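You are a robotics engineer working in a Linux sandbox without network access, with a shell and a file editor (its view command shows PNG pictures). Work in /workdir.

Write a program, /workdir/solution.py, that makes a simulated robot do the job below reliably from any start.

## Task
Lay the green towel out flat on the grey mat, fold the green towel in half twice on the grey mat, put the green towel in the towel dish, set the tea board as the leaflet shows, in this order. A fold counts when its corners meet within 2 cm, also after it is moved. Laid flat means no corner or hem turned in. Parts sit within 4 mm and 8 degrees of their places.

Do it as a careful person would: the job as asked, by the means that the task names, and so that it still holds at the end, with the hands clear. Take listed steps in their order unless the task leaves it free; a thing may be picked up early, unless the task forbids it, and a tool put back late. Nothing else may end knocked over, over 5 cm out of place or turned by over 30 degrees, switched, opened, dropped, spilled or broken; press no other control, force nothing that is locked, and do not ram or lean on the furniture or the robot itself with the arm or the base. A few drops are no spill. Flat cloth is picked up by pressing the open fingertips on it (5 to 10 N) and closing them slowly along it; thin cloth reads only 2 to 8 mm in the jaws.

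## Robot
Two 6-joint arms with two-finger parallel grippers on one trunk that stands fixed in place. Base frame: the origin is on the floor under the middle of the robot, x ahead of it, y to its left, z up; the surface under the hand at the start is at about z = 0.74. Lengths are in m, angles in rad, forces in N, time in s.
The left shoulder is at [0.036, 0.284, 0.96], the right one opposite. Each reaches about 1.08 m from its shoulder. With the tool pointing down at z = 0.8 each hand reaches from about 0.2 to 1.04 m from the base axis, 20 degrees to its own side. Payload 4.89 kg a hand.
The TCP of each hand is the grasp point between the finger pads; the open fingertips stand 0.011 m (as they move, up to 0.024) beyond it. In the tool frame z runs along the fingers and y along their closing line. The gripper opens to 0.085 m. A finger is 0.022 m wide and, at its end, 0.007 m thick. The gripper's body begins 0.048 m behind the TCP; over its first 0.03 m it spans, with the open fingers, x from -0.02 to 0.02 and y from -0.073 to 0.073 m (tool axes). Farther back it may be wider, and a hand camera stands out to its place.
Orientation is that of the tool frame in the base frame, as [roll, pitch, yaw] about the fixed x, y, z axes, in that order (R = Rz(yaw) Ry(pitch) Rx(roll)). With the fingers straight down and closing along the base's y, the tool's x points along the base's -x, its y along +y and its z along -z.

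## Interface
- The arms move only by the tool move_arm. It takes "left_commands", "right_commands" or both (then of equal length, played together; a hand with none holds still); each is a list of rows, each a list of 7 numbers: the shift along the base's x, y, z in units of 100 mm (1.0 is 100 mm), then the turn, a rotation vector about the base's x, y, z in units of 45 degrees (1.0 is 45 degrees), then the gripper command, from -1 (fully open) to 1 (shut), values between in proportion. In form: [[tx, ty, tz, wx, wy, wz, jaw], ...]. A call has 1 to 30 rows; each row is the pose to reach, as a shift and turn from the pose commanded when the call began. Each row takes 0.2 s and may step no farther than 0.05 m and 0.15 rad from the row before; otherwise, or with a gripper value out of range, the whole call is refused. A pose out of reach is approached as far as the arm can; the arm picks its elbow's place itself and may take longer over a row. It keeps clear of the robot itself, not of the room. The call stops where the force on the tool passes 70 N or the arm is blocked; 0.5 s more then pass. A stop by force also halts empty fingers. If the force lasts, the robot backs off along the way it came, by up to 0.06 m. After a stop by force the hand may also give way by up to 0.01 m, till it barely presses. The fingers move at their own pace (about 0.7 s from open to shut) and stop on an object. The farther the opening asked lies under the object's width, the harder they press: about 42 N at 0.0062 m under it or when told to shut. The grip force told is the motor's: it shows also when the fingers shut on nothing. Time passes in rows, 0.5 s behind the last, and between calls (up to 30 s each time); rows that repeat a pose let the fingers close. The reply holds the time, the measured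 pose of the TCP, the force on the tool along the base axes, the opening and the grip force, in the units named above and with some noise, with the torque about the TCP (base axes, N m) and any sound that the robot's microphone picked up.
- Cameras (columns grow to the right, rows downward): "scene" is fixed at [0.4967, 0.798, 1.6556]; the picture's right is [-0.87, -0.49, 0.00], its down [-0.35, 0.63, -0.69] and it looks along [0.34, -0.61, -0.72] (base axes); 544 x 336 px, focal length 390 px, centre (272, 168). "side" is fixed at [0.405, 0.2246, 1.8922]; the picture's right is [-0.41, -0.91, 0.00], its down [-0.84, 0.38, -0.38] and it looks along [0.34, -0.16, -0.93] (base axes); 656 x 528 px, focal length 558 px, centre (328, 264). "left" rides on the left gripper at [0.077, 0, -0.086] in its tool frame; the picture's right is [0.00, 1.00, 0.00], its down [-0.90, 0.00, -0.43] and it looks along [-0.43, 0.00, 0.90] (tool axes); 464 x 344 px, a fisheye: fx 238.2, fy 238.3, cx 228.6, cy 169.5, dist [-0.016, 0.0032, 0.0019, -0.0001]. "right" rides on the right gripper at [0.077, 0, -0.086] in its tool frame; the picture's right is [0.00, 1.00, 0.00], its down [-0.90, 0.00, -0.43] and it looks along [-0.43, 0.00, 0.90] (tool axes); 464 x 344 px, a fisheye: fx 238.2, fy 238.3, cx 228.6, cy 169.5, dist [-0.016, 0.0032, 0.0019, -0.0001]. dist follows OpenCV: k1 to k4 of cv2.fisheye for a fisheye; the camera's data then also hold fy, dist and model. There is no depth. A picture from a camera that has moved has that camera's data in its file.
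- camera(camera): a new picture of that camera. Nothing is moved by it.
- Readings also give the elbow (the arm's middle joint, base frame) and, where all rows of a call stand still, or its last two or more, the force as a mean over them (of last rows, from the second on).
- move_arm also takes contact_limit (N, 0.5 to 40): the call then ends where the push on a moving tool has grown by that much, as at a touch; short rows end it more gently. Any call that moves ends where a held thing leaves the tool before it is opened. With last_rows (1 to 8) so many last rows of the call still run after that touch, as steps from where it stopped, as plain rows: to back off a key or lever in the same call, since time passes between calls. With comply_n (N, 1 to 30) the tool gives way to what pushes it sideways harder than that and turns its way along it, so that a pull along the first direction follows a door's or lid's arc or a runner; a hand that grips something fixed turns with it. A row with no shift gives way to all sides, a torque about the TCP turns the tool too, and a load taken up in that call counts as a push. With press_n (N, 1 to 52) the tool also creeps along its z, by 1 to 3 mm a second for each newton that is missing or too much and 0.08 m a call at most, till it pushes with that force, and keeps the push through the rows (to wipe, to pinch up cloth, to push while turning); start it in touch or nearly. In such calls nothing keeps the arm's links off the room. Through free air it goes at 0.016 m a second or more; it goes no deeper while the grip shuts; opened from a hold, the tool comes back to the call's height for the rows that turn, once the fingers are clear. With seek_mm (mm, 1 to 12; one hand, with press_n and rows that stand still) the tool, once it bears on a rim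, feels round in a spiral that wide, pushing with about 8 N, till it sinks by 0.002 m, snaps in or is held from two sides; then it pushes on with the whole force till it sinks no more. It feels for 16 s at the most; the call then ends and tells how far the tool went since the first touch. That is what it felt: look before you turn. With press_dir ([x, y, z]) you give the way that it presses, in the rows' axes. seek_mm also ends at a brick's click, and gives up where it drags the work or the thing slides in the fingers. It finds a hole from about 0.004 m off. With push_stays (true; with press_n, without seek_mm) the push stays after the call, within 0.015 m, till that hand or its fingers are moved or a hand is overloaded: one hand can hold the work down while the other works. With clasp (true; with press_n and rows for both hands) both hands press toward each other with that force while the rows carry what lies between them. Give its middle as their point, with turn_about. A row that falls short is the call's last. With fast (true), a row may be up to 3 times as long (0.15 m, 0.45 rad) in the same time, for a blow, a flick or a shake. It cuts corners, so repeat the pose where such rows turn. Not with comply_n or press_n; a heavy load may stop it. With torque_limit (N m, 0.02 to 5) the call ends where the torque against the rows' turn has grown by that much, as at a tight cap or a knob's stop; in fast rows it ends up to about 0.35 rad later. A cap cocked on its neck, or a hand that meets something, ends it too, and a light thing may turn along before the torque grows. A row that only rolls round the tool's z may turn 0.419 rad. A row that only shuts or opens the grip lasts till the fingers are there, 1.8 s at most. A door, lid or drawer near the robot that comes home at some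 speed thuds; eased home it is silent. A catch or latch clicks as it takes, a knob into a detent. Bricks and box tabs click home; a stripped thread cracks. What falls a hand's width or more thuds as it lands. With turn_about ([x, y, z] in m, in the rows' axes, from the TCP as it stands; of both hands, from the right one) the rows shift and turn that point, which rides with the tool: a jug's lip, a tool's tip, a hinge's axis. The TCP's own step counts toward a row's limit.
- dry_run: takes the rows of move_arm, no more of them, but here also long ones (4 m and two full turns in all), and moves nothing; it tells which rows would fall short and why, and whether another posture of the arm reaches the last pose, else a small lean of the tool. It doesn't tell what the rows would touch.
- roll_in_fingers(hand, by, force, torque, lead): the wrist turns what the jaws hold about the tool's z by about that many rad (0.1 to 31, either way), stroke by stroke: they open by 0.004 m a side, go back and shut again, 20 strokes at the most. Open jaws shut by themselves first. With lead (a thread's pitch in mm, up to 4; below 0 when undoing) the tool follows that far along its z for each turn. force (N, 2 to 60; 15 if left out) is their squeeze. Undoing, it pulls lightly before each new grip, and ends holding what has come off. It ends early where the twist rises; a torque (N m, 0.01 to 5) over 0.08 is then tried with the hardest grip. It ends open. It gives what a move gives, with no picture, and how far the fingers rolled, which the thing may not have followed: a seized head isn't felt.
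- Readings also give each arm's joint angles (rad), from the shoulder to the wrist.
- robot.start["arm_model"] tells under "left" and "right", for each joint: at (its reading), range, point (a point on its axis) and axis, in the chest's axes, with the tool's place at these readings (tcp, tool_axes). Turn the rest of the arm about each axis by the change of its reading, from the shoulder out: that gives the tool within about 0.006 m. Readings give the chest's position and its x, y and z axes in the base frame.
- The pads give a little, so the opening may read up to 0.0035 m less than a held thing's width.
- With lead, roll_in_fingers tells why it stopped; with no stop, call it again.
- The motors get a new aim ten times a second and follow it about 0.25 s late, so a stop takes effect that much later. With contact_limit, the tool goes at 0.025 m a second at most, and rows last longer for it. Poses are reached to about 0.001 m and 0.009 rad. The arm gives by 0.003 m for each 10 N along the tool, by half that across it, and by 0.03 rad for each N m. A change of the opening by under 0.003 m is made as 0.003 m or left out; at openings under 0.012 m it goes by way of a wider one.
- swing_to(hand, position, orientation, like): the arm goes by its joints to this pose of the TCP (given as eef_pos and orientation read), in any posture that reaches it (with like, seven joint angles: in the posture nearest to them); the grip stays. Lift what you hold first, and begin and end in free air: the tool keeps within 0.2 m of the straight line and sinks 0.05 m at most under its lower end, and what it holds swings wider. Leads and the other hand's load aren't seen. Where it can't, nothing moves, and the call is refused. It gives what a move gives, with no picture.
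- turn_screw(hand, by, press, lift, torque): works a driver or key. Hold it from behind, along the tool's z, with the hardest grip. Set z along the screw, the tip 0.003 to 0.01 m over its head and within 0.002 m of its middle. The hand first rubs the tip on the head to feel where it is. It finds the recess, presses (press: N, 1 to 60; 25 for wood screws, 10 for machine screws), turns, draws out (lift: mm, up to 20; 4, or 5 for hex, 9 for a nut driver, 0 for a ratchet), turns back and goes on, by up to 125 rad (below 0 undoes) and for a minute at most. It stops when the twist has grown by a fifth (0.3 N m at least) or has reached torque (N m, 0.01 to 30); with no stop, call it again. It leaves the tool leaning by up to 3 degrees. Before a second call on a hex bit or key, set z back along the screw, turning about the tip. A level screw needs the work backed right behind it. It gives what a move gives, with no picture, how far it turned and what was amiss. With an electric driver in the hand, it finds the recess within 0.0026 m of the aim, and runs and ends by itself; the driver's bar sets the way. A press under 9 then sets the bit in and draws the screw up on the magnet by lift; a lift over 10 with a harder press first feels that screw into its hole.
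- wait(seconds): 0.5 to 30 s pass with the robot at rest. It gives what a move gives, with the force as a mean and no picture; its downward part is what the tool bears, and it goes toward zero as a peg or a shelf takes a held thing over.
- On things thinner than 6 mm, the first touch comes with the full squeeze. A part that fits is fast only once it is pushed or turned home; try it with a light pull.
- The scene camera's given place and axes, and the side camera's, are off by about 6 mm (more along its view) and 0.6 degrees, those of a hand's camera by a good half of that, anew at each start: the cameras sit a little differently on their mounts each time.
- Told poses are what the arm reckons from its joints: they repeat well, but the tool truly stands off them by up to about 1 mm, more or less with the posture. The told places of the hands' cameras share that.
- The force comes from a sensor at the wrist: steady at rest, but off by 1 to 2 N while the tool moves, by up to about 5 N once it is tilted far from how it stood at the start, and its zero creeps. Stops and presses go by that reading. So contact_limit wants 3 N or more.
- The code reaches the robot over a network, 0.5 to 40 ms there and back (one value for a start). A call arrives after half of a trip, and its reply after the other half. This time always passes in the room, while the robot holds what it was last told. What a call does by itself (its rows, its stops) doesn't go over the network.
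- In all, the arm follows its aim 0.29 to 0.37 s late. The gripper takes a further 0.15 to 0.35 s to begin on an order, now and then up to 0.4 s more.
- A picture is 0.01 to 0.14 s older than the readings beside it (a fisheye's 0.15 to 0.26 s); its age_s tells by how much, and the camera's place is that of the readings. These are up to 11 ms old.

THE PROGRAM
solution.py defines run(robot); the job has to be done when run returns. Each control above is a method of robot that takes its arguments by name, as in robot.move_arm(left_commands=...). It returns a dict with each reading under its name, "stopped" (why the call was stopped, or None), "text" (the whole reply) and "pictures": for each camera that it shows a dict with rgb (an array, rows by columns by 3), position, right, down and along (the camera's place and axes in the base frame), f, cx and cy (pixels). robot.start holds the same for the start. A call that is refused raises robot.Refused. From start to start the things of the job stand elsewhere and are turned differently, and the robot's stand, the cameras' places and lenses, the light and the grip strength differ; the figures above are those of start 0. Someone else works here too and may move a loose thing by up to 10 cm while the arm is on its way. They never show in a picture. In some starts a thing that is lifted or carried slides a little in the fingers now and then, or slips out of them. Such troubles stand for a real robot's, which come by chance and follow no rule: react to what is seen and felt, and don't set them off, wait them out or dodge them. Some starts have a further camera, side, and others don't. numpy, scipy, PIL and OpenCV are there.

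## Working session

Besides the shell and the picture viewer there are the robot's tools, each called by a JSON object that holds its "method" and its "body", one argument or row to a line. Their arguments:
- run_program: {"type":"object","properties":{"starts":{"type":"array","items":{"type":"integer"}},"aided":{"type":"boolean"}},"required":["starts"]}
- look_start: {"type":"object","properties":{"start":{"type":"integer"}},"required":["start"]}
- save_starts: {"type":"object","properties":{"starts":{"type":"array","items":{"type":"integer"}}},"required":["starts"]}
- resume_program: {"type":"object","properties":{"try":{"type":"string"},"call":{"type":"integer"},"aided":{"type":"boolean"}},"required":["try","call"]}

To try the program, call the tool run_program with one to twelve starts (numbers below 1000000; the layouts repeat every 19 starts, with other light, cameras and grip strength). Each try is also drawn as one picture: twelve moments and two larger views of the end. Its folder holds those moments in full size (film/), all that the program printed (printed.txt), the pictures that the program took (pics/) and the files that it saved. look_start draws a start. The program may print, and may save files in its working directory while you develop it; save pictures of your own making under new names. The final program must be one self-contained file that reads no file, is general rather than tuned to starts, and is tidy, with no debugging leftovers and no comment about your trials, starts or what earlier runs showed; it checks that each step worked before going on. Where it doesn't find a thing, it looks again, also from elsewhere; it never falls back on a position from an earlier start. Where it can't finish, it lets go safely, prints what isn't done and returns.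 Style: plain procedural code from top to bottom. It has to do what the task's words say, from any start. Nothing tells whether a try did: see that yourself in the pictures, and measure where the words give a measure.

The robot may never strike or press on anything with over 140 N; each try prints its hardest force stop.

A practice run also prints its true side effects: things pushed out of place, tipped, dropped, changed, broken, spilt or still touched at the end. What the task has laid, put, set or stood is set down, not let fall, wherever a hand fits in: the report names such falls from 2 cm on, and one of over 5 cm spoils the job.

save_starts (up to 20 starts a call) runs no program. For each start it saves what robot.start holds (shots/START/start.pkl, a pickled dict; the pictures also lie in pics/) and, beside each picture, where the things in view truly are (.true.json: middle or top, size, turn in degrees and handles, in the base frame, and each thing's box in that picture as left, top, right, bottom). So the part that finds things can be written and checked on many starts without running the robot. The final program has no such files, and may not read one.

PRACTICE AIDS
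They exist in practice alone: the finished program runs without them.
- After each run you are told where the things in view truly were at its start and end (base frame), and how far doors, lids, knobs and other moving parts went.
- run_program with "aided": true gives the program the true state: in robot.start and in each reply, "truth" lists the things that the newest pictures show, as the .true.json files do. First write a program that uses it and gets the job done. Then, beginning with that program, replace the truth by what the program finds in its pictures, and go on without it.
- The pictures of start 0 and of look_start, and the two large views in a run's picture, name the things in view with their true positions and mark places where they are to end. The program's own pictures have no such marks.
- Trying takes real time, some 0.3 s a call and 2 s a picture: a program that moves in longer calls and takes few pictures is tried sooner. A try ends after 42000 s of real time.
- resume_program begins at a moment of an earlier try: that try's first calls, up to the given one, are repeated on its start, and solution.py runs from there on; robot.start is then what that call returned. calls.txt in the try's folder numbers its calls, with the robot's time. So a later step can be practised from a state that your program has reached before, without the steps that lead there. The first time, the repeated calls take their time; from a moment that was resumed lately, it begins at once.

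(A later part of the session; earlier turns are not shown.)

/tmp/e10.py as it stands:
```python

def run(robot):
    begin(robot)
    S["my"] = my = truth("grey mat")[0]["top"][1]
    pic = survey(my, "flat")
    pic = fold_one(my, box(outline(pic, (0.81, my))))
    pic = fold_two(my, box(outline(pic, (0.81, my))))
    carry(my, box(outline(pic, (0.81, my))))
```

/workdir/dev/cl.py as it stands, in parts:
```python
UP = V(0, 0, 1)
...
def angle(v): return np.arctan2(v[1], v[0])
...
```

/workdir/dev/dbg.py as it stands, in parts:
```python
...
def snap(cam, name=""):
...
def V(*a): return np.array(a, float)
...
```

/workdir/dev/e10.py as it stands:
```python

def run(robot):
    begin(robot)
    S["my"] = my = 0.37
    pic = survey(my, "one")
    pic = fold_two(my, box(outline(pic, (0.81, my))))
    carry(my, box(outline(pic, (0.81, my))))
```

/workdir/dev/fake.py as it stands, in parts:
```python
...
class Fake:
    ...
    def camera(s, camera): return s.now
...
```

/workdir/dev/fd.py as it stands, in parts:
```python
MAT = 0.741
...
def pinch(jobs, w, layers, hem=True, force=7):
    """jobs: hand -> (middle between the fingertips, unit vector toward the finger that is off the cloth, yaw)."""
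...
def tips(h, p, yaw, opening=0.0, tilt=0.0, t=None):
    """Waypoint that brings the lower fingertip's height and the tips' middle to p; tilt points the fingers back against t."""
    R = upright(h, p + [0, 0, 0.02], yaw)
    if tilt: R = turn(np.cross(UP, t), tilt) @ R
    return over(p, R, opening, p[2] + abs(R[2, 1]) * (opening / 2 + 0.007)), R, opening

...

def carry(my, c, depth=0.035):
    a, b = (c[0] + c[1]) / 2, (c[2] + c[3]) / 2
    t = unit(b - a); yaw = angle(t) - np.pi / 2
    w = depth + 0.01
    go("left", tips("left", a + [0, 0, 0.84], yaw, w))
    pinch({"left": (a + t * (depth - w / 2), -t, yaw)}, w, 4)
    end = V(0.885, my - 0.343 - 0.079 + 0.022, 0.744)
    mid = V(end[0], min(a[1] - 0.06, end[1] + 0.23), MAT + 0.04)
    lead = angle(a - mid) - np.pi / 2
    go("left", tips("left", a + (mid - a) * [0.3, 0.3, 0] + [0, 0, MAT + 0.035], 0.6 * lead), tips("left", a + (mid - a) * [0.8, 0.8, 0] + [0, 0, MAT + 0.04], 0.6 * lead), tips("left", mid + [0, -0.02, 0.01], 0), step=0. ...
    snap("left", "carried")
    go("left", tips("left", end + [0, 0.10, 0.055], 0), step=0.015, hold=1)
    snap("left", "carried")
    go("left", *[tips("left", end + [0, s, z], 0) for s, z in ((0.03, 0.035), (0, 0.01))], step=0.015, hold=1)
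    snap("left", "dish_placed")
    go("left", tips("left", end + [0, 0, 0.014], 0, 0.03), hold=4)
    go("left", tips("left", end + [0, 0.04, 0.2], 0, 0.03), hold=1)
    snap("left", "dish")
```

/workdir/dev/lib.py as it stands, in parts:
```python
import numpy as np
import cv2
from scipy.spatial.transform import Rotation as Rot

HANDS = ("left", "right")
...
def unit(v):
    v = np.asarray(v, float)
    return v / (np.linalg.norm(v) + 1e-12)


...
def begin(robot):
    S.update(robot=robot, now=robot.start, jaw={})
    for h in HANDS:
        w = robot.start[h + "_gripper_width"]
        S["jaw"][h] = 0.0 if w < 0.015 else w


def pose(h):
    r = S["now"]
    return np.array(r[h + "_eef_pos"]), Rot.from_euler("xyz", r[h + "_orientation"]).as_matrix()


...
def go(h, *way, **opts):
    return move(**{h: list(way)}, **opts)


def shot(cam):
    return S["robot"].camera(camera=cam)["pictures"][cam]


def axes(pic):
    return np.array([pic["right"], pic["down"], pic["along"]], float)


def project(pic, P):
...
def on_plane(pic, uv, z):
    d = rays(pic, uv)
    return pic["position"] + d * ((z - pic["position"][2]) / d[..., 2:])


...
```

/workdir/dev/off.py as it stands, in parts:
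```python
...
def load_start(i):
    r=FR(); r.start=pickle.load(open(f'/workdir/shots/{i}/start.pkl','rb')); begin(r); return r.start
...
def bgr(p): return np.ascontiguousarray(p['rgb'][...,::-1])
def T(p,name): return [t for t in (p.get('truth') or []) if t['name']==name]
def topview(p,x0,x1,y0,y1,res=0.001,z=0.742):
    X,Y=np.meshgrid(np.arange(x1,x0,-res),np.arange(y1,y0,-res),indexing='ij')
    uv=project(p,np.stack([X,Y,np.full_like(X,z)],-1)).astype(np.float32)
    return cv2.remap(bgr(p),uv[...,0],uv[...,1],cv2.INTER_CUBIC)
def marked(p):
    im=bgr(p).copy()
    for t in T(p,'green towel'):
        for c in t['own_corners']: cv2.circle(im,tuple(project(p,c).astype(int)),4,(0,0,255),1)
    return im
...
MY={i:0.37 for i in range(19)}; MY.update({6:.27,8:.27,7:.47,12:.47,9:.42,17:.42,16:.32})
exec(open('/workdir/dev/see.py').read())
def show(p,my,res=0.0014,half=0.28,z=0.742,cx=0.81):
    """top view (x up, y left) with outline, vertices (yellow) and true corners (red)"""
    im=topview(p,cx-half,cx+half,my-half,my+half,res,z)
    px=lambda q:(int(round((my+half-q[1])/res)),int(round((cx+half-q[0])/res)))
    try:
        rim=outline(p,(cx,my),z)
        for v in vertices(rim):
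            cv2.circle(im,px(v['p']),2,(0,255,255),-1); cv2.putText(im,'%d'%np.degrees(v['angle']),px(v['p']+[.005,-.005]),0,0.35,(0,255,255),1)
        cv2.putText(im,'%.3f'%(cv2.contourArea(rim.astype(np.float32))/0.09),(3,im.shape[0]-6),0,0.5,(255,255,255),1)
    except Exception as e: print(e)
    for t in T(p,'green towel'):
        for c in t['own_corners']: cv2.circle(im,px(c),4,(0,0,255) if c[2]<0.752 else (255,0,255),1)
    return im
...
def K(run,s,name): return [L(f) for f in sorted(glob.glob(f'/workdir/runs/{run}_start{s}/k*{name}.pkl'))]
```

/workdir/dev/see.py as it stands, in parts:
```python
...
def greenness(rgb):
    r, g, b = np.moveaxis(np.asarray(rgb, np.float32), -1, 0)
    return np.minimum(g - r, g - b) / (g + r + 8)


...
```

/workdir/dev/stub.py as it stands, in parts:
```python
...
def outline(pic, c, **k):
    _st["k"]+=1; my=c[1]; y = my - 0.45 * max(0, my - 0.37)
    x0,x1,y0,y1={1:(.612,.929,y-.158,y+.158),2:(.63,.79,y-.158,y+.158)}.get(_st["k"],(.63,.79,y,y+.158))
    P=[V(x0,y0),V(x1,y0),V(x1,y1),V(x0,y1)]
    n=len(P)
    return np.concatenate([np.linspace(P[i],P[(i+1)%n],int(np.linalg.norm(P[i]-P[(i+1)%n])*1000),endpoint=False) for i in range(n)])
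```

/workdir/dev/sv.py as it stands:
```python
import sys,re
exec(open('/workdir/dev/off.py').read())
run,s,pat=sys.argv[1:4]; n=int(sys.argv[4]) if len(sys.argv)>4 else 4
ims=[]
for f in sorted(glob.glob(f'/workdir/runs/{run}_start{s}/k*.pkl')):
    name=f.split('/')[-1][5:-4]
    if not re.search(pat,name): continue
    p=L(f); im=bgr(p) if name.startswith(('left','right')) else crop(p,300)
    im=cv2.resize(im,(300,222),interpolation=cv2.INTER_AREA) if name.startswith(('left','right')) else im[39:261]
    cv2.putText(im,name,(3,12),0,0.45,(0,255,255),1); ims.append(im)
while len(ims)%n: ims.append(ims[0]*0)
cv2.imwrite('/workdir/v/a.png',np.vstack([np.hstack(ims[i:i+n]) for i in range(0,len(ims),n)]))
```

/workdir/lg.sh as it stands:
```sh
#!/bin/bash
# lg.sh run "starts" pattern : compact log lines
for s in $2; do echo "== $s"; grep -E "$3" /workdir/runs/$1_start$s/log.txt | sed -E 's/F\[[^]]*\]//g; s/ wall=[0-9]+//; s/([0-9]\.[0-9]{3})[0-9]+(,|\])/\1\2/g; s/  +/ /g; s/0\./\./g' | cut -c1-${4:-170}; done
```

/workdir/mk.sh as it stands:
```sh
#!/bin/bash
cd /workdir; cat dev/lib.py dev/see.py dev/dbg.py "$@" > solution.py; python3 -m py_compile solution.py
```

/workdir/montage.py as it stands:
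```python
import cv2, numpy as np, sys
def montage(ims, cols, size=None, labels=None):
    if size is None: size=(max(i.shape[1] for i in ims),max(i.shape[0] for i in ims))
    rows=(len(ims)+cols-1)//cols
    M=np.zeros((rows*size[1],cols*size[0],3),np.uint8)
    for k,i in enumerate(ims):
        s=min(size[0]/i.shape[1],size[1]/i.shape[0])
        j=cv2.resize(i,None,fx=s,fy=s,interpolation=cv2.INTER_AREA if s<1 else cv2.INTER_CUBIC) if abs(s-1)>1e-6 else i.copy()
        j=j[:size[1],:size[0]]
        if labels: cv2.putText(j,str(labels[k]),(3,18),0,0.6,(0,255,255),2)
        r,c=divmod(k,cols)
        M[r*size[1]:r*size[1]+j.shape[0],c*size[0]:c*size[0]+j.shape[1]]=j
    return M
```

{"method": "resume_program", "body": {
  "try": "runs/013_start0",
  "call": 63,
  "aided": true
}}

```text
start 0: the program ran to its end; ended at 173 s after 36 calls; force stops 0; side effects: none; picture: runs/014_start0/film.png
truly, at the start (base frame, m): green towel middle [0.973, -0.197, 0.758], its own corners [[0.983, -0.15, 0.741], [1.053, -0.249, 0.766], [0.984, -0.303, 0.741], [0.864, -0.089, 0.741]], 32% lying open; grey mat top [0.81, 0.37, 0.741], turned -90.0 degrees; towel dish top [0.885, 0.027, 0.744], turned -90.0 degrees; tea board middle [0.643, 0.024, 0.75], turned 92.0 degrees; clay teapot middle [0.761, -0.162, 0.766], turned -94.0 degrees; tea strainer middle [0.716, -0.289, 0.759], turned -172.0 degrees; teapot lid middle [0.779, -0.257, 0.756], turned -94.0 degrees; tasting cup middle [0.653, -0.111, 0.757], turned 87.0 degrees; tasting cup middle [0.642, -0.185, 0.757], turned -84.0 degrees; tasting cup middle [0.64, -0.26, 0.757], turned -64.0 degrees; leaflet middle [0.57, -0.447, 0.873], turned 0.0 degrees; brown sugar jar middle [0.605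, -0.605, 0.807], turned 0.0 degrees; syrup stand middle [0.77, -0.65, 0.764], turned 0.0 degrees; pump collar middle [0.495, -0.63, 0.755], turned 0.0 degrees; honey jar middle [0.935, -0.605, 0.807], turned 0.0 degrees
truly, at the end (base frame, m): green towel middle [0.892, 0.024, 0.749], its own corners [[0.827, 0.097, 0.749], [0.815, 0.077, 0.752], [0.83, 0.121, 0.747], [0.831, 0.115, 0.748]], 26% lying open; grey mat top [0.81, 0.37, 0.741], turned -90.0 degrees; towel dish top [0.885, 0.027, 0.744], turned -90.0 degrees; tea board middle [0.643, 0.024, 0.75], turned 92.0 degrees; clay teapot middle [0.761, -0.162, 0.766], turned -94.0 degrees; tea strainer middle [0.716, -0.289, 0.759], turned -172.0 degrees; teapot lid middle [0.779, -0.257, 0.756], turned -94.0 degrees; tasting cup middle [0.653, -0.111, 0.757], turned 87.0 degrees; tasting cup middle [0.642, -0.185, 0.757], turned -84.0 degrees; tasting cup middle [0.64, -0.26, 0.757], turned -64.0 degrees; towel dish middle [0.885, 0.027, 0.75], turned -90.0 degrees; leaflet middle [1.139, 0.0, 0.873], turned -90.0 degrees
```

```bash
cd /workdir; ./lg.sh 014 0 "share|RESULT|towel (one|two|dish|carried|flat|two_opened|lifted) |SHORT|INFE" 230 | uniq; python3 dev/sv.py 014 0 "left_(lifted|two_op|two$|dish|carried)" 4
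```

```text
== 0
 towel one open .51 own [[.634, .209, .744], [.635, .208, .742], [.63, .525, .744], [.63, .523, .746]] top .752
 share l .16 F8.2 rise1.8 z.7415
RESULT 2 {'l': .0045}
 towel lifted open .47 own [[.642, .235, .789], [.649, .223, .777], [.63, .525, .745], [.63, .519, .747]] top .791
 towel two_opened open .26 own [[.64, .519, .753], [.633, .503, .753], [.63, .525, .744], [.63, .519, .746]] top .771
 towel two open .26 own [[.638, .52, .746], [.63, .513, .751], [.63, .525, .744], [.63, .519, .745]] top .762
 share l .15 F8.4 rise3.6 z.7425
RESULT 4 {'l': .0032}
 towel lifted open .21 own [[.636, .522, .746], [.626, .504, .75], [.63, .525, .744], [.63, .521, .745]] top .802
 towel carried open .21 own [[.78, .257, .746], [.777, .232, .749], [.773, .279, .744], [.777, .273, .745]] top .825
 towel carried open .22 own [[.809, .18, .747], [.798, .159, .755], [.81, .203, .745], [.812, .197, .746]] top .834
 towel dish open .26 own [[.827, .097, .749], [.815, .077, .752], [.83, .121, .747], [.831, .115, .748]] top .771
```

View /workdir/v/a.png

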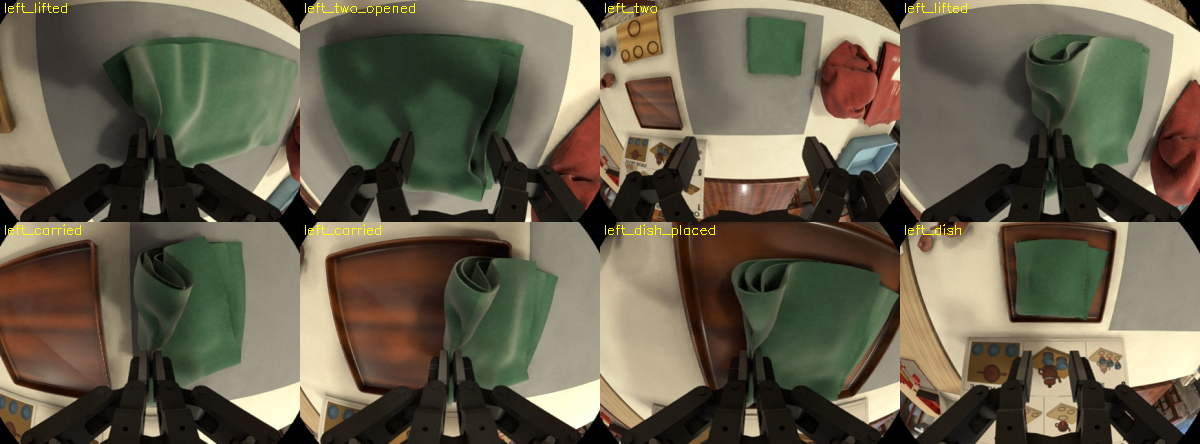

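```bash
cd /workdir
python3 - <<'E'
s=open('dev/fd.py').read()
a=s.index('def carry(')
s=s[:a]+'''def carry(my, c, depth=0.045):
    a, b = (c[0] + c[3]) / 2, (c[1] + c[2]) / 2
    t = unit(b - a); yaw = angle(t) - np.pi / 2
    w = depth + 0.01
    go("left", tips("left", a + [0, 0, 0.84], yaw, w))
    pinch({"left": (a + t * (depth - w / 2), -t, yaw)}, w, 4)
    end = V(0.885, my - 0.343 - 0.079 + depth, 0.744)
    go("left", tips("left", a + t * 0.09 + [0, 0, MAT + 0.09], yaw), tips("left", a + t * 0.12 + [0, 0, MAT + 0.16], yaw), step=0.025, hold=1)
    snap("left", "carried")
    go("left", tips("left", V(0.885, my - 0.18, MAT + 0.16), 0), step=0.03, hold=1)
    snap("left", "carried")
    go("left", *[tips("left", end + [0, s, z], 0) for s, z in ((0.14, 0.11), (0.08, 0.085), (0.025, 0.035), (0, 0.008))], step=0.02, hold=1)
    snap("left", "dish_placed")
    go("left", (None,), hold=2, press_n=4, press_dir=[0, 0, -1])
    p = pose("left")[0]
    go("left", *[(p + [0, -o / 2, 0], None, o) for o in np.linspace(0, w, 7)[1:]], hold=2, press_n=4, press_dir=[0, 0, -1])
    snap("left", "dish_opened")
    go("left", (pose("left")[0] + [0, 0, 0.05],), tips("left", end + [0, 0.04, 0.2], 0, 0.03), hold=1)
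    snap("left", "dish")
'''
open('dev/fd.py','w').write(s)
E
./mk.sh dev/cl.py dev/fd.py dev/e10.py
```

```text
(no output)
```

{"method": "resume_program", "body": {
  "try": "runs/013_start0",
  "call": 63,
  "aided": true
}}

```text
start 0: the program crashed; ended at 175 s after 37 calls; force stops 0; side effects: none; picture: runs/015_start0/film.png
truly, at the start (base frame, m): green towel middle [0.973, -0.197, 0.758], its own corners [[0.983, -0.15, 0.741], [1.053, -0.249, 0.766], [0.984, -0.303, 0.741], [0.864, -0.089, 0.741]], 32% lying open; grey mat top [0.81, 0.37, 0.741], turned -90.0 degrees; towel dish top [0.885, 0.027, 0.744], turned -90.0 degrees; tea board middle [0.643, 0.024, 0.75], turned 92.0 degrees; clay teapot middle [0.761, -0.162, 0.766], turned -94.0 degrees; tea strainer middle [0.716, -0.289, 0.759], turned -172.0 degrees; teapot lid middle [0.779, -0.257, 0.756], turned -94.0 degrees; tasting cup middle [0.653, -0.111, 0.757], turned 87.0 degrees; tasting cup middle [0.642, -0.185, 0.757], turned -84.0 degrees; tasting cup middle [0.64, -0.26, 0.757], turned -64.0 degrees; leaflet middle [0.57, -0.447, 0.873], turned 0.0 degrees; brown sugar jar middle [0.605, -0.605, 0.807], turned 0.0 degrees; syrup stand middle [0.77, -0.65, 0.764], turned 0.0 degrees; pump collar middle [0.495, -0.63, 0.755], turned 0.0 degrees; honey jar middle [0.935, -0.605, 0.807], turned 0.0 degrees
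truly, at the end (base frame, m): green towel middle [0.89, 0.035, 0.751], its own corners [[0.847, -0.052, 0.752], [0.851, -0.059, 0.759], [0.844, -0.053, 0.747], [0.855, -0.054, 0.752]], 25% lying open; grey mat top [0.81, 0.37, 0.741], turned -90.0 degrees; towel dish top [0.885, 0.027, 0.744], turned -90.0 degrees; tea board middle [0.643, 0.024, 0.75], turned 92.0 degrees; clay teapot middle [0.761, -0.162, 0.766], turned -94.0 degrees; tea strainer middle [0.716, -0.289, 0.759], turned -172.0 degrees; teapot lid middle [0.779, -0.257, 0.756], turned -94.0 degrees; tasting cup middle [0.653, -0.111, 0.757], turned 87.0 degrees; tasting cup middle [0.642, -0.185, 0.757], turned -84.0 degrees; tasting cup middle [0.64, -0.26, 0.757], turned -64.0 degrees; towel dish middle [0.885, 0.027, 0.75], turned -90.0 degrees; leaflet middle [1.139, 0.0, 0.873], turned -90.0 degrees
Traceback (most recent call last):
  File "solution.py", line 631, in run
    carry(my, box(outline(pic, (0.81, my))))
    ~~~~~^^^^^^^^^^^^^^^^^^^^^^^^^^^^^^^^^^^
  File "solution.py", line 623, in carry
    go("left", (pose("left")[0] + [0, 0, 0.05],), tips("left", end + [0, 0.04, 0.2], 0, 0.03), hold=1)
    ~~^^^^^^^^^^^^^^^^^^^^^^^^^^^^^^^^^^^^^^^^^^^^^^^^^^^^^^^^^^^^^^^^^^^^^^^^^^^^^^^^^^^^^^^^^^^^^^^^
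  File "solution.py", line 98, in go
    return move(**{h: list(way)}, **opts)
  File "solution.py", line 83, in move
    raise RuntimeError("infeasible path")
RuntimeError: infeasible path
```

```bash
cd /workdir; ./lg.sh 015 0 "share|RESULT|towel (two|dish.*|carried|flat|two_opened|lifted) |SHORT|INFE" 230 | uniq; python3 dev/sv.py 015 0 "left_(lifted|two$|dish|carried)" 4
```

```text
== 0
 share l -.04 F8.2 rise1.8 z.7415
RESULT 2 {'l': .0045}
 towel lifted open .47 own [[.643, .226, .769], [.652, .218, .762], [.63, .525, .745], [.628, .512, .746]] top .789
 towel two_opened open .26 own [[.636, .514, .751], [.633, .504, .751], [.63, .525, .745], [.628, .512, .746]] top .766
 towel two open .26 own [[.634, .515, .746], [.63, .512, .748], [.63, .525, .745], [.628, .512, .746]] top .765
 share l .36 F3.8 rise3.6 z.7432
 share l .43 F7.8 rise3.4 z.7430
RESULT 4 {'l': .0045}
 towel lifted open .22 own [[.65, .487, .807], [.656, .488, .824], [.647, .498, .79], [.644, .481, .797]] top .824
 towel carried open .11 own [[.761, .479, .94], [.774, .471, .949], [.713, .483, .912], [.724, .477, .934]] top .949
 towel carried open .11 own [[.851, .204, .941], [.86, .219, .947], [.846, .158, .908], [.856, .166, .931]] top .947
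 towel dish_placed open .23 own [[.85, -.017, .788], [.861, .019, .8], [.854, -.036, .76], [.864, -.03, .782]] top .8
 towel dish_opened open .25 own [[.847, -.052, .752], [.851, -.059, .759], [.844, -.053, .747], [.855, -.054, .752]] top .773
INFEASIBLE left [ .893 -.034 .8 ] {'end': [.82, .127, 1.029], 'wrist': [.865, -.034, 1.04], 'spare': -.001, 'roll': .367, 'skew': .041}
```

View /workdir/v/a.png

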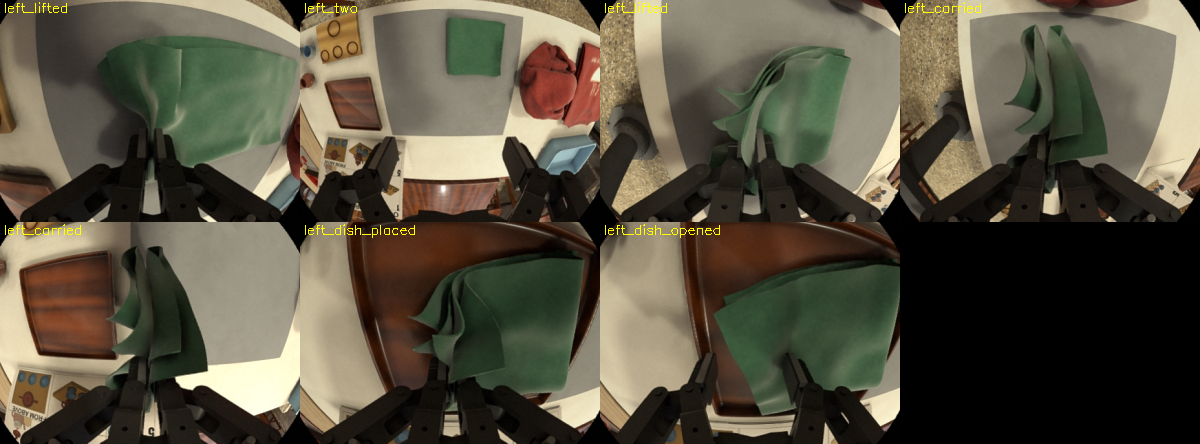

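```bash
cd /workdir
python3 - <<'E'
exec(open('/workdir/dev/off.py').read())
p=K('015',0,'left_two')[0]
rim=outline(p,(0.81,0.37)); print(cv2.boxPoints(cv2.minAreaRect((rim*1000).astype(np.float32))).round(0), T(p,'green towel')[0]['corners'])
for n in ('left_pressed','left_lifted','left_dish_placed','left_dish_opened'):
    q=K('015',0,n)[-1]; a,R=q['tcp']['left']; print(n,(a+R[:,2]*0.024).round(4), R[:,1].round(2), T(q,'green towel')[0]['corners'])
a=bgr(K('015',0,'left_pressed')[-1]); b=topview(K('015',0,'left_dish_opened')[0],0.74,1.03,-0.12,0.17,0.29/344,0.75)
cv2.imwrite('v/a.png',np.hstack([a,b]))
E
```

```text
[[625. 529.]
 [625. 368.]
 [794. 368.]
 [794. 529.]] [[0.626, 0.368, 0.75], [0.784, 0.367, 0.742], [0.781, 0.522, 0.753], [0.63, 0.525, 0.745]]
left_pressed [0.6432 0.4486 0.7385] [ 1.   -0.    0.05] [[0.626, 0.368, 0.751], [0.784, 0.367, 0.742], [0.782, 0.522, 0.753], [0.63, 0.525, 0.745]]
left_lifted [0.6711 0.4484 0.7711] [0.98 0.   0.2 ] [[0.63, 0.388, 0.768], [0.784, 0.368, 0.744], [0.778, 0.526, 0.75], [0.647, 0.498, 0.79]]
left_dish_placed [ 0.896  -0.0066  0.7539] [-0.01  1.   -0.  ] [[0.854, -0.036, 0.76], [0.981, -0.017, 0.75], [0.943, 0.13, 0.77], [0.796, 0.088, 0.755]]
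left_dish_opened [ 0.896  -0.0341  0.7507] [-0.  1. -0.] [[0.851, -0.059, 0.759], [0.983, -0.018, 0.745], [0.944, 0.132, 0.767], [0.795, 0.09, 0.751]]Traceback (most recent call last):
  File "<stdin>", line 7, in <module>
    return _nx.concatenate(arrs, 1, dtype=dtype, casting=casting)
           ~~~~~~~~~~~~~~~^^^^^^^^^^^^^^^^^^^^^^^^^^^^^^^^^^^^^^^
ValueError: all the input array dimensions except for the concatenation axis must match exactly, but along dimension 0, the array at index 0 has size 344 and the array at index 1 has size 345
```

View /workdir/v/a.png

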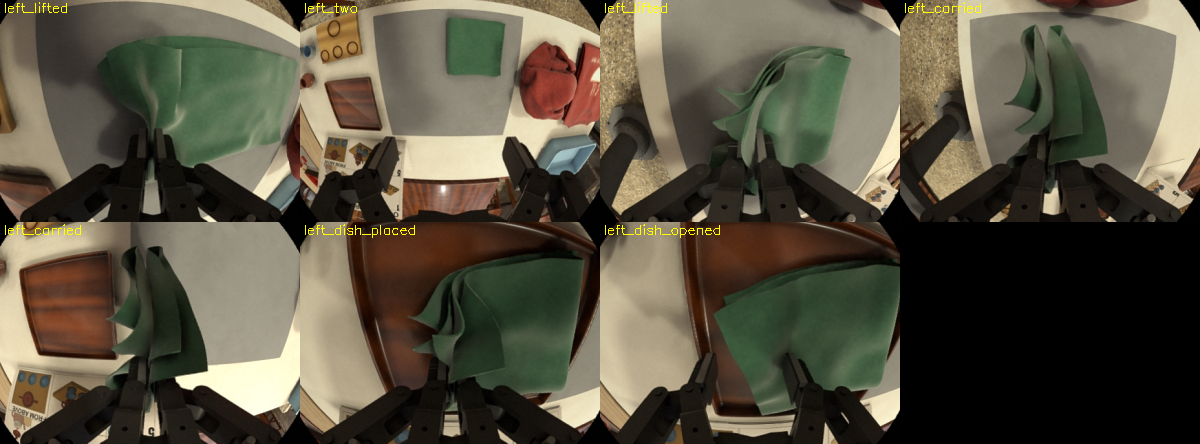

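```bash
cd /workdir; python3 - <<'E'
exec(open('/workdir/dev/off.py').read())
rows=[]
for n in ('left_bell','right_hang'):
    a=[];b=[]
    for s in (0,1,3,5,6,12):
        p=K('009',s,n)[0]; g=greenness(cv2.GaussianBlur(p['rgb'],(0,0),0.8))
        a.append(cv2.resize(marked(p)[::-1,::-1],(232,172),interpolation=cv2.INTER_AREA))
        m=np.zeros(g.shape+(3,),np.uint8); m[g>0.015]=(0,0,200); m[g>0.05]=(0,200,200); m[g>0.09]=(255,255,255)
        b.append(cv2.resize(m[::-1,::-1],(232,172),interpolation=cv2.INTER_AREA))
    rows+=[np.hstack(a),np.hstack(b)]
cv2.imwrite('v/a.png',np.vstack(rows))
E
```

```text
Traceback (most recent call last):
  File "<stdin>", line 6, in <module>
IndexError: list index out of range
```

View /workdir/v/a.png

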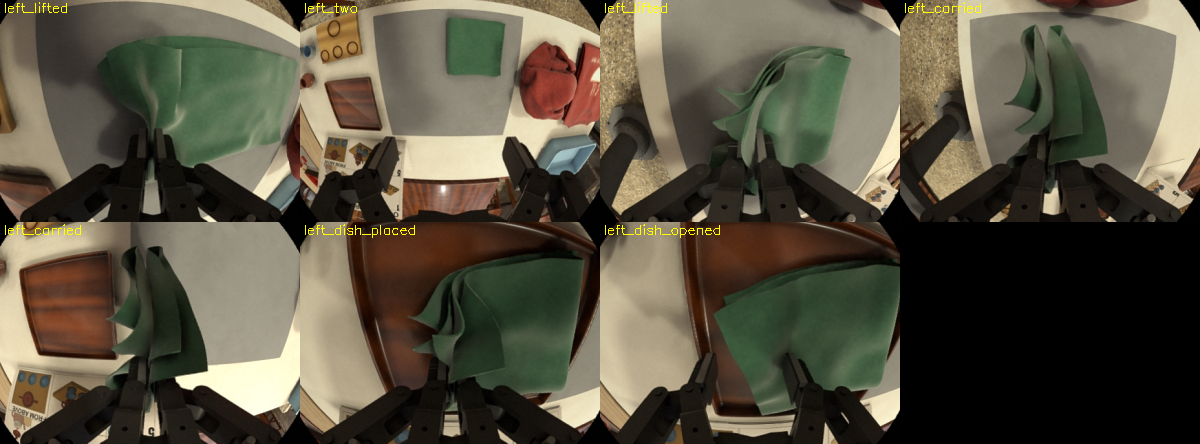

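```bash
cd /workdir; rm -f v/a.png; python3 - <<'E'
exec(open('/workdir/dev/off.py').read())
rows=[]
for n in ('left_bell','right_hang'):
    a=[];b=[]
    for s in (0,1,3,5,6,12):
        p=(K('009',s,n)+K('008',s,n)+K('007',s,n))[0]; g=greenness(cv2.GaussianBlur(p['rgb'],(0,0),0.8))
        a.append(cv2.resize(np.ascontiguousarray(marked(p)[::-1,::-1]),(232,172),interpolation=cv2.INTER_AREA))
        m=np.zeros(g.shape+(3,),np.uint8); m[g>0.015]=(0,0,200); m[g>0.05]=(0,200,200); m[g>0.09]=(255,255,255)
        b.append(cv2.resize(np.ascontiguousarray(m[::-1,::-1]),(232,172),interpolation=cv2.INTER_AREA))
    rows+=[np.hstack(a),np.hstack(b)]
cv2.imwrite('v/a.png',np.vstack(rows))
E
```

```text
(no output)
```

View /workdir/v/a.png

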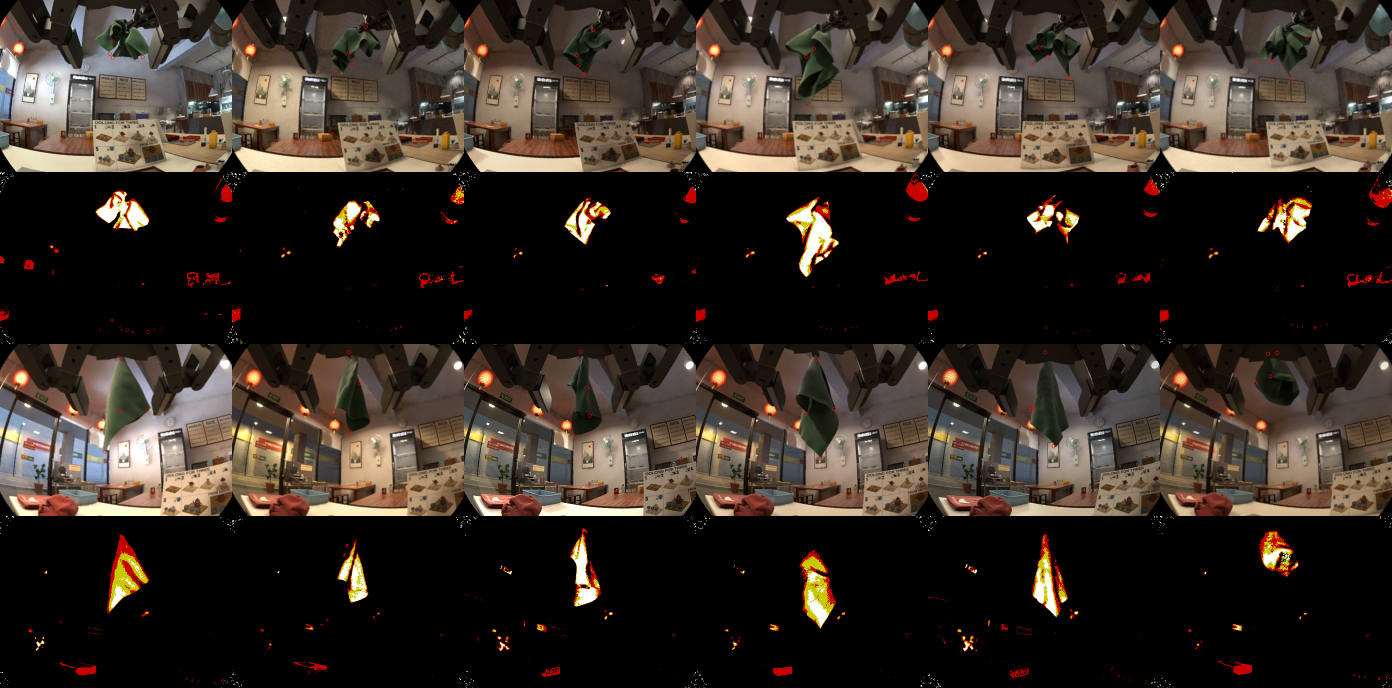

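```bash
cd /workdir; rm -f v/a.png; python3 - <<'E'
exec(open('/workdir/dev/off.py').read())
ims=[]
for s in range(19):
    st=load_start(s); p=st['pictures']['left']; my=MY[s]
    im=topview(p,0.5,1.1,my-0.55,my+0.35,0.004,0.741)
    def col(x,y):
        uv=project(p,np.array([x,y,.741])).astype(int); return p['rgb'][max(0,uv[1]-3):uv[1]+4,uv[0]-3:uv[0]+4].reshape(-1,3).mean(0).round().astype(int).tolist()
    if s%3==0: print(s,'mat',col(.63,my-.1),'table',col(.585,my-.1))
    cv2.putText(im,str(s),(2,12),0,.4,(0,255,255),1); ims.append(im[:150,:225])
ims.append(ims[0]*0)
cv2.imwrite('v/a.png',np.vstack([np.hstack(ims[i:i+5]) for i in range(0,20,5)]))
E
```

```text
0 mat [144, 138, 121] table [230, 217, 181]
3 mat [120, 103, 90] table [214, 181, 148]
6 mat [126, 109, 95] table [211, 179, 148]
9 mat [150, 142, 126] table [238, 224, 188]
12 mat [148, 136, 119] table [247, 222, 184]
15 mat [133, 121, 103] table [218, 196, 157]
18 mat [154, 138, 122] table [245, 219, 182]
```

View /workdir/v/a.png

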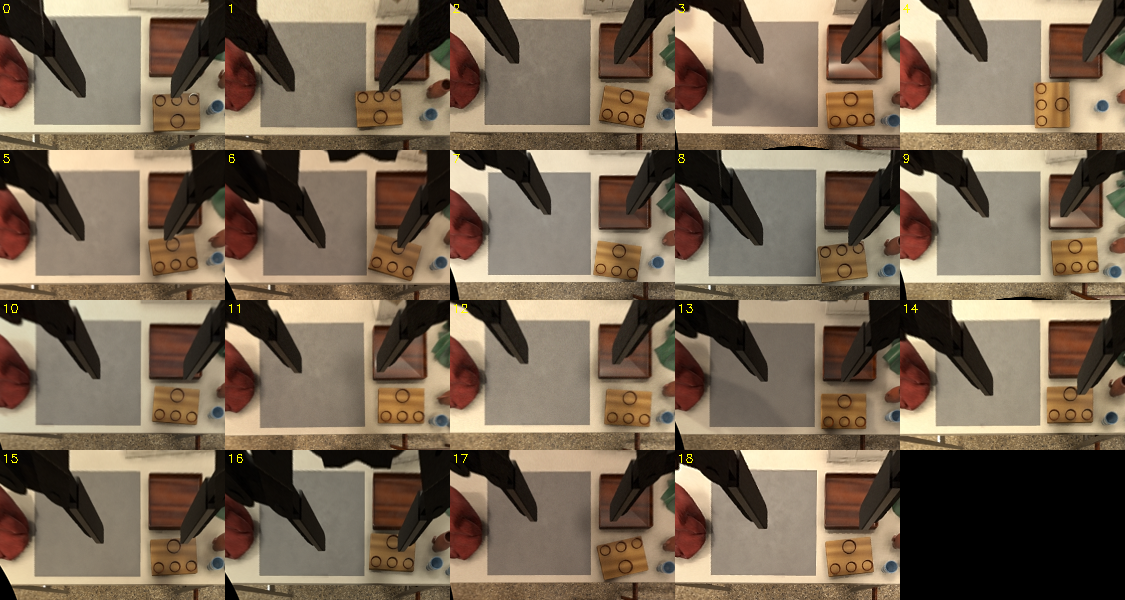

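```bash
cd /workdir; cp dev/see.py dev/see_old.py; cat > dev/see.py <<'E'


def plan_view(pic, centre, half, z, res=0.001):
    """The picture laid onto the plane z: columns run along x and rows along y, from centre - half."""
    ticks = np.arange(-half, half, res)
    X, Y = np.meshgrid(centre[0] + ticks, centre[1] + ticks)
    uv = project(pic, np.stack([X, Y, np.full_like(X, z)], -1)).astype(np.float32)
    return cv2.remap(pic["rgb"].astype(np.float32), uv[..., 0], uv[..., 1], cv2.INTER_LINEAR)


def sample(image, uv):
    """The image's values at these pixel places; zero outside it."""
    at = [uv[..., 1], uv[..., 0]]
    if image.ndim == 2:
        return ndimage.map_coordinates(image.astype(np.float32), at, order=1)
    return np.stack([sample(image[..., k], uv) for k in range(3)], -1)


def balanced(view):
    """Colours relative to the pale table top, which makes up the brightest part of a plan view."""
    light = view.sum(-1)
    low, high = np.percentile(light[light > 30], [85, 97])
    return view / np.median(view[(light >= low) & (light <= high)], 0)


def find_rectangle(mask, centre, half, res, size, yaws):
    """Middle, yaw and fit (up to 1) of the rectangle of that size that the mask fills best while it leaves its rim free."""
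    reach = int((np.hypot(*size) / 2 + 0.02) / res)
    X, Y = np.meshgrid(*[np.arange(-reach, reach + 1) * res] * 2)
    best = (None, 0.0, -1.0)
    for yaw in yaws:
        out = np.maximum(abs(X * np.cos(yaw) + Y * np.sin(yaw)) - size[0] / 2, abs(Y * np.cos(yaw) - X * np.sin(yaw)) - size[1] / 2)
        parts = ((out < 0, 0.5), ((out < 0) & (out > -0.014), 0.5), ((out >= 0) & (out < 0.014), -0.7))
        kernel = sum(part * weight / part.sum() for part, weight in parts)
        _, fit, _, at = cv2.minMaxLoc(cv2.filter2D(mask.astype(np.float32), -1, kernel, borderType=cv2.BORDER_CONSTANT))
        if fit > best[2]:
            best = (V(*(np.array(at) * res + centre[:2] - half), 0), yaw, fit)
    return best


def find_mat(pic, centre):
    r, g, b = np.moveaxis(balanced(plan_view(pic, centre, 0.55, TOP, 0.004)), -1, 0)
    grey = (g > 0.3) & (g < 0.8) & (b > 0.97 * r) & (b < 1.35 * r) & (abs(g - r) < 0.12 * g)
    middle, yaw, fit = find_rectangle(grey, centre, 0.55, 0.004, (MAT, MAT), np.arange(-0.2, 0.21, 0.04))
    log("mat", middle, yaw, fit)
    return (middle, yaw) if fit > 0.4 else None


def find_dish(pic, centre):
    r, g, b = np.moveaxis(balanced(plan_view(pic, centre, 0.3, TOP + 0.017, 0.002)), -1, 0)
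    wood = (r > 1.12 * g) & (r < 2.4 * g) & (b < 1.1 * g) & (g < 0.42)
    middle, yaw, fit = find_rectangle(wood, centre, 0.3, 0.002, (DISH, DISH), np.arange(-0.78, 0.78, 0.03))
    log("dish", middle, yaw, fit)
    return (middle, yaw) if fit > 0.45 else None


def mat_edges(pic, middle, yaw, search):
    """Pixels on the mat's four edges, with the number of the edge that each lies on."""
    found = []
    across = np.arange(-search, search, 0.0005)
    for k in range(4):
        out = flat(yaw + k * np.pi / 2)
        points = (lifted(middle, TOP) + np.linspace(-0.19, 0.19, 40)[:, None, None] * np.cross(UP, out)
                  + (MAT / 2 + across)[:, None] * out)
        pixels = project(pic, points)
        for uv, rgb in zip(pixels, sample(pic["rgb"], pixels)):
            light = rgb.mean(1)
            dark, pale = rgb[:8].mean(0) + 1, rgb[-8:].mean(0) + 1
            ratio = dark / pale
            if 0.45 < ratio.mean() < 0.8 and np.ptp(ratio) < 0.12 and light.min() > 0.85 * dark.mean() > 30:
                i = np.argmax(ndimage.gaussian_filter1d(light, 3, order=1))
                if 8 < i < len(across) - 9:
                    found.append((*uv[i], k))
    return np.array(found).reshape(-1, 3)


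def corrected(pic, fix):
    """The picture with its camera shifted and turned on its mount."""
    right, down, along = Rot.from_rotvec(fix[3:6]).as_matrix() @ axes(pic)
    return dict(pic, position=pic["position"] + fix[:3] @ axes(pic), right=right, down=down, along=along)


def calibrate(pics, middle, yaw):
    """How a hand's camera sits on its mount and where the mat lies, from views of the mat's edges."""
    x = np.r_[np.zeros(6), middle[:2], yaw, MAT / 2]
    for search in (0.022, 0.012):
        edges = [mat_edges(corrected(pic, x), x[6:8], x[8], search) for pic in pics]

        def errors(x):
            out = [x[:3] / 0.003, x[3:6] / 0.006, [(x[9] - MAT / 2) / 0.001]]
            for pic, e in zip(pics, edges):
                points = on_plane(corrected(pic, x), e[:, :2], TOP)
                normal = np.stack([np.cos(x[8] + e[:, 2] * np.pi / 2), np.sin(x[8] + e[:, 2] * np.pi / 2)], 1)
                far = np.linalg.norm(points - pic["position"], axis=1)
                out.append((((points[:, :2] - x[6:8]) * normal).sum(1) - x[9]) / (0.002 * far))
            return np.concatenate(out)

        x = optimize.least_squares(errors, x, loss="cauchy", x_scale=0.003).x
    log("calibrated", (x[:6] * 1000).round(1), x[6:].round(4), [len(e) for e in edges], np.median(abs(errors(x))).round(2))
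    return x[:6], V(x[6], x[7], 0), x[8]


def greenness(rgb):
    r, g, b = np.moveaxis(np.asarray(rgb, np.float32), -1, 0)
    return np.minimum(g - r, g - b) / (g + r + 8)


def towel_mask(pic, centre, half, z):
    """The largest green patch of a plan view."""
    mask = greenness(cv2.GaussianBlur(plan_view(pic, centre, half, z), (0, 0), 1.2)) > 0.015
    labels, count = ndimage.label(ndimage.binary_opening(mask, np.ones((3, 3))))
    sizes = np.bincount(labels.ravel())[1:]
    return ndimage.binary_fill_holes(labels == 1 + np.argmax(sizes)) if count and sizes.max() > 4000 else None


def outline(pic, centre, z=TOP + 0.002, half=0.36):
    """The towel's outline on the table as points 1 mm apart, anticlockwise."""
    mask = towel_mask(pic, centre, half, z)
    if mask is None:
        return None
    c = cv2.findContours(mask.astype(np.uint8), cv2.RETR_EXTERNAL, cv2.CHAIN_APPROX_NONE)[0][0][:, 0].astype(float)
    if cv2.contourArea(c.astype(np.float32), True) < 0:
        c = c[::-1]
    c = np.mean([np.roll(c, k, 0) for k in range(-2, 3)], 0)
    s = np.r_[0, np.cumsum(np.linalg.norm(np.roll(c, -1, 0) - c, axis=1))]
    c = np.stack([np.interp(np.arange(0, s[-1]), s[:-1], c[:, k], period=s[-1]) for k in (0, 1)], 1)
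    return c * 0.001 + np.asarray(centre)[:2] - half


def line(points):
    """Middle and direction (from the first to the last point) of a straight line through the points."""
    m = points.mean(0)
    d = np.linalg.svd(points - m, full_matrices=False)[2][0]
    return m, d * np.sign(d @ (points[-1] - points[0]))


def meet(a, b):
    t = np.linalg.solve(np.c_[a[1], -b[1]], b[0] - a[0])
    return a[0] + a[1] * t[0]


def vertices(rim, arm=45):
    """Outward corners of an outline: place, the directions of both sides away from it, and their angle."""
    a, b = rim - np.roll(rim, 14, 0), np.roll(rim, -14, 0) - rim
    bend = np.arctan2(a[:, 0] * b[:, 1] - a[:, 1] * b[:, 0], (a * b).sum(1))
    peak = np.max([np.roll(bend, k) for k in range(-14, 15)], 0)
    out = []
    for i in np.flatnonzero((bend == peak) & (bend > 0.5)):
        before, after = (line(rim[(i + k * np.arange(8, arm)) % len(rim)]) for k in (-1, 1))
        opening = np.arccos(np.clip(before[1] @ after[1], -1, 1))
        p = meet(before, after) if 0.3 < opening < 2.6 else rim[i]
        out.append(dict(p=lifted(p), before=lifted(before[1]), after=lifted(after[1]), angle=opening))
    return out


def box(rim):
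    """Corners of the rectangle that fits an outline: near right, far right, far left, near left."""
    yaw = np.radians((cv2.minAreaRect((rim * 1000).astype(np.float32))[2] + 45) % 90 - 45)
    sides = []
    for k in range(4):
        out = flat(yaw + (k - 1) * np.pi / 2)[:2]
        depth, along = rim @ out, rim @ [-out[1], out[0]]
        near = (depth > depth.max() - 0.03) & (along > along.min() + 0.025) & (along < along.max() - 0.025)
        sides.append((out * (np.median(depth[near]) if near.any() else depth.max()), V(-out[1], out[0])))
    return np.array([lifted(meet(sides[k - 1], sides[k])) for k in range(4)])


def hanging_tip(pics, top):
    """The lowest tip of the towel that hangs from top: the lowest part of the space that is green in all views."""
    ticks = np.arange(-0.15, 0.15, 0.004)
    grid = top + np.stack(np.meshgrid(ticks, ticks, -np.arange(0.04, 0.5, 0.004), indexing="ij"), -1)
    solid = np.ones(grid.shape[:3], bool)
    for pic in pics:
        green = ndimage.binary_closing(greenness(cv2.GaussianBlur(pic["rgb"], (0, 0), 0.8)) > 0.012, np.ones((5, 5)))
        solid[solid] = sample(ndimage.binary_dilation(green), project(pic, grid[solid])) > 0.4
    labels, count = ndimage.label(solid, np.ones((3, 3, 3)))
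    sizes = np.bincount(labels.ravel())[1:]
    if not count or sizes.max() < 300:
        return None
    points = grid[np.isin(labels, 1 + np.flatnonzero(sizes > 0.1 * sizes.max()))]
    low = points[np.argsort(points[:, 2])[:3]].mean(0)
    return lifted(points[(points[:, 2] < low[2] + 0.011) & (np.linalg.norm(points - low, axis=1) < 0.03)].mean(0), low[2])
E
python3 - <<'E'
s=open('dev/lib.py').read()
s=s.replace('''import cv2
from scipy.spatial''','''import cv2
from scipy import ndimage, optimize
from scipy.spatial''')
s=s.replace('''S = {}
''','''UP = np.array([0.0, 0.0, 1.0])
TOP = 0.741
MAT = 0.42
DISH = 0.205
TOWEL = 0.317
S = {}


def V(*a):
    return np.array(a, float)


def flat(a):
    return V(np.cos(a), np.sin(a), 0)


def lifted(p, z=0.0):
    return V(p[0], p[1], z)


def angle(v):
    return np.arctan2(v[1], v[0])


def wrap(a):
    return (a + np.pi) % (2 * np.pi) - np.pi
''')
s=s.replace('S.update(robot=robot, now=robot.start, jaw={})','S.update(robot=robot, now=robot.start, jaw={}, fix={h: np.zeros(6) for h in HANDS})')
s=s.replace('''def shot(cam):
    return S["robot"].camera(camera=cam)["pictures"][cam]
''','''def shot(h, name=""):
    return corrected(S["robot"].camera(camera=h)["pictures"][h], S["fix"][h])
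''')
open('dev/lib.py','w').write(s)
s=open('dev/off.py').read()
s=s.replace("exec(open('/workdir/dev/see.py').read())","log=lambda *a:print(*a)\nexec(open('/workdir/dev/see.py').read())").replace("px(v['p']+[.005,-.005])","px(v['p']+[.005,-.005,0])")
open('dev/off.py','w').write(s)
E
cat > /tmp/a.py <<'E'
exec(open('/workdir/dev/off.py').read())
log=lambda *a:print(a[0],np.round(a[1],3),*np.round(a[2:],2),end=' | ') if a[0]!='calibrated' else print(*a[1:],end=' ')
for s in range(0,19,2):
    st=load_start(s); p=st['pictures']['left']
    m=find_mat(p,V(.8,.37)); 
    find_dish(p,V(.85,MY[s]-.3))
    calibrate([p],*m)
    print(MY[s])
E
python3 /tmp/a.py
```

```text
mat [0.814 0.368 0.   ] 0.0 0.63 | dish [0.9   0.022 0.   ] 0.0 0.54 | [  0.1  -0.5   2.1 -12.8  -1.4  -0.6] [ 0.8075  0.3707 -0.0029  0.2103] [130] 0.27 0.37
mat [0.814 0.368 0.   ] 0.0 0.76 | dish [0.878 0.028 0.   ] 0.0 0.65 | [ 0.  -0.4  1.3 -1.   2.9  1.2] [ 0.8123  0.3695 -0.0045  0.2102] [127] 0.25 0.37
mat [0.81  0.368 0.   ] 0.0 0.78 | dish [0.884 0.024 0.   ] 0.0 0.71 | [ 0.1 -0.1  0.4 -0.7 -2.6 -1.1] [ 8.114e-01  3.691e-01 -7.000e-04  2.101e-01] [113] 0.34 0.37
mat [0.81  0.264 0.   ] 0.0 0.71 | dish [ 0.884 -0.08   0.   ] 0.0 0.56 | [ 0.1  0.9 -1.8 -3.2 -6.7 -1.5] [ 8.093e-01  2.671e-01 -5.000e-04  2.097e-01] [120] 0.26 0.27
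mat [0.806 0.268 0.   ] 0.0 0.6 | dish [ 0.888 -0.076  0.   ] 0.0 0.51 | [ 0.1 -0.4  6.2  0.2  4.   1.4] [ 0.8068  0.2669 -0.0026  0.2102] [119] 0.31 0.27
mat [0.81  0.368 0.   ] 0.0 0.83 | dish [0.88  0.024 0.   ] 0.0 0.63 | [ 0.1  0.5 -0.8 -2.   3.2  1.2] [ 0.8096  0.3669 -0.0043  0.2098] [130] 0.27 0.37
mat [0.81  0.472 0.   ] 0.0 0.83 | dish [0.88  0.132 0.   ] 0.0 0.67 | [0.  0.  0.2 2.7 2.6 1.1] [0.8125 0.4713 0.0011 0.21  ] [134] 0.09 0.47
mat [0.81  0.372 0.   ] 0.0 0.76 | dish [0.89  0.026 0.   ] 0.0 0.57 | [ 0.1 -0.3  1.3 -3.  -7.1 -1.5] [0.8072 0.3742 0.0049 0.2102] [126] 0.32 0.37
mat [0.806 0.324 0.   ] 0.0 0.71 | dish [ 0.878 -0.022  0.   ] 0.0 0.57 | [ 0.1  0.5 -0.8 -2.   3.7  1.4] [ 0.8077  0.3218 -0.0042  0.2098] [118] 0.25 0.32
mat [0.81  0.364 0.   ] 0.0 0.77 | dish [0.872 0.022 0.   ] -0.03 0.62 | [ 0.1 -0.3  1.1 -1.4  0.   0. ] [ 0.8099  0.3663 -0.0076  0.2102] [126] 0.39 0.37
```

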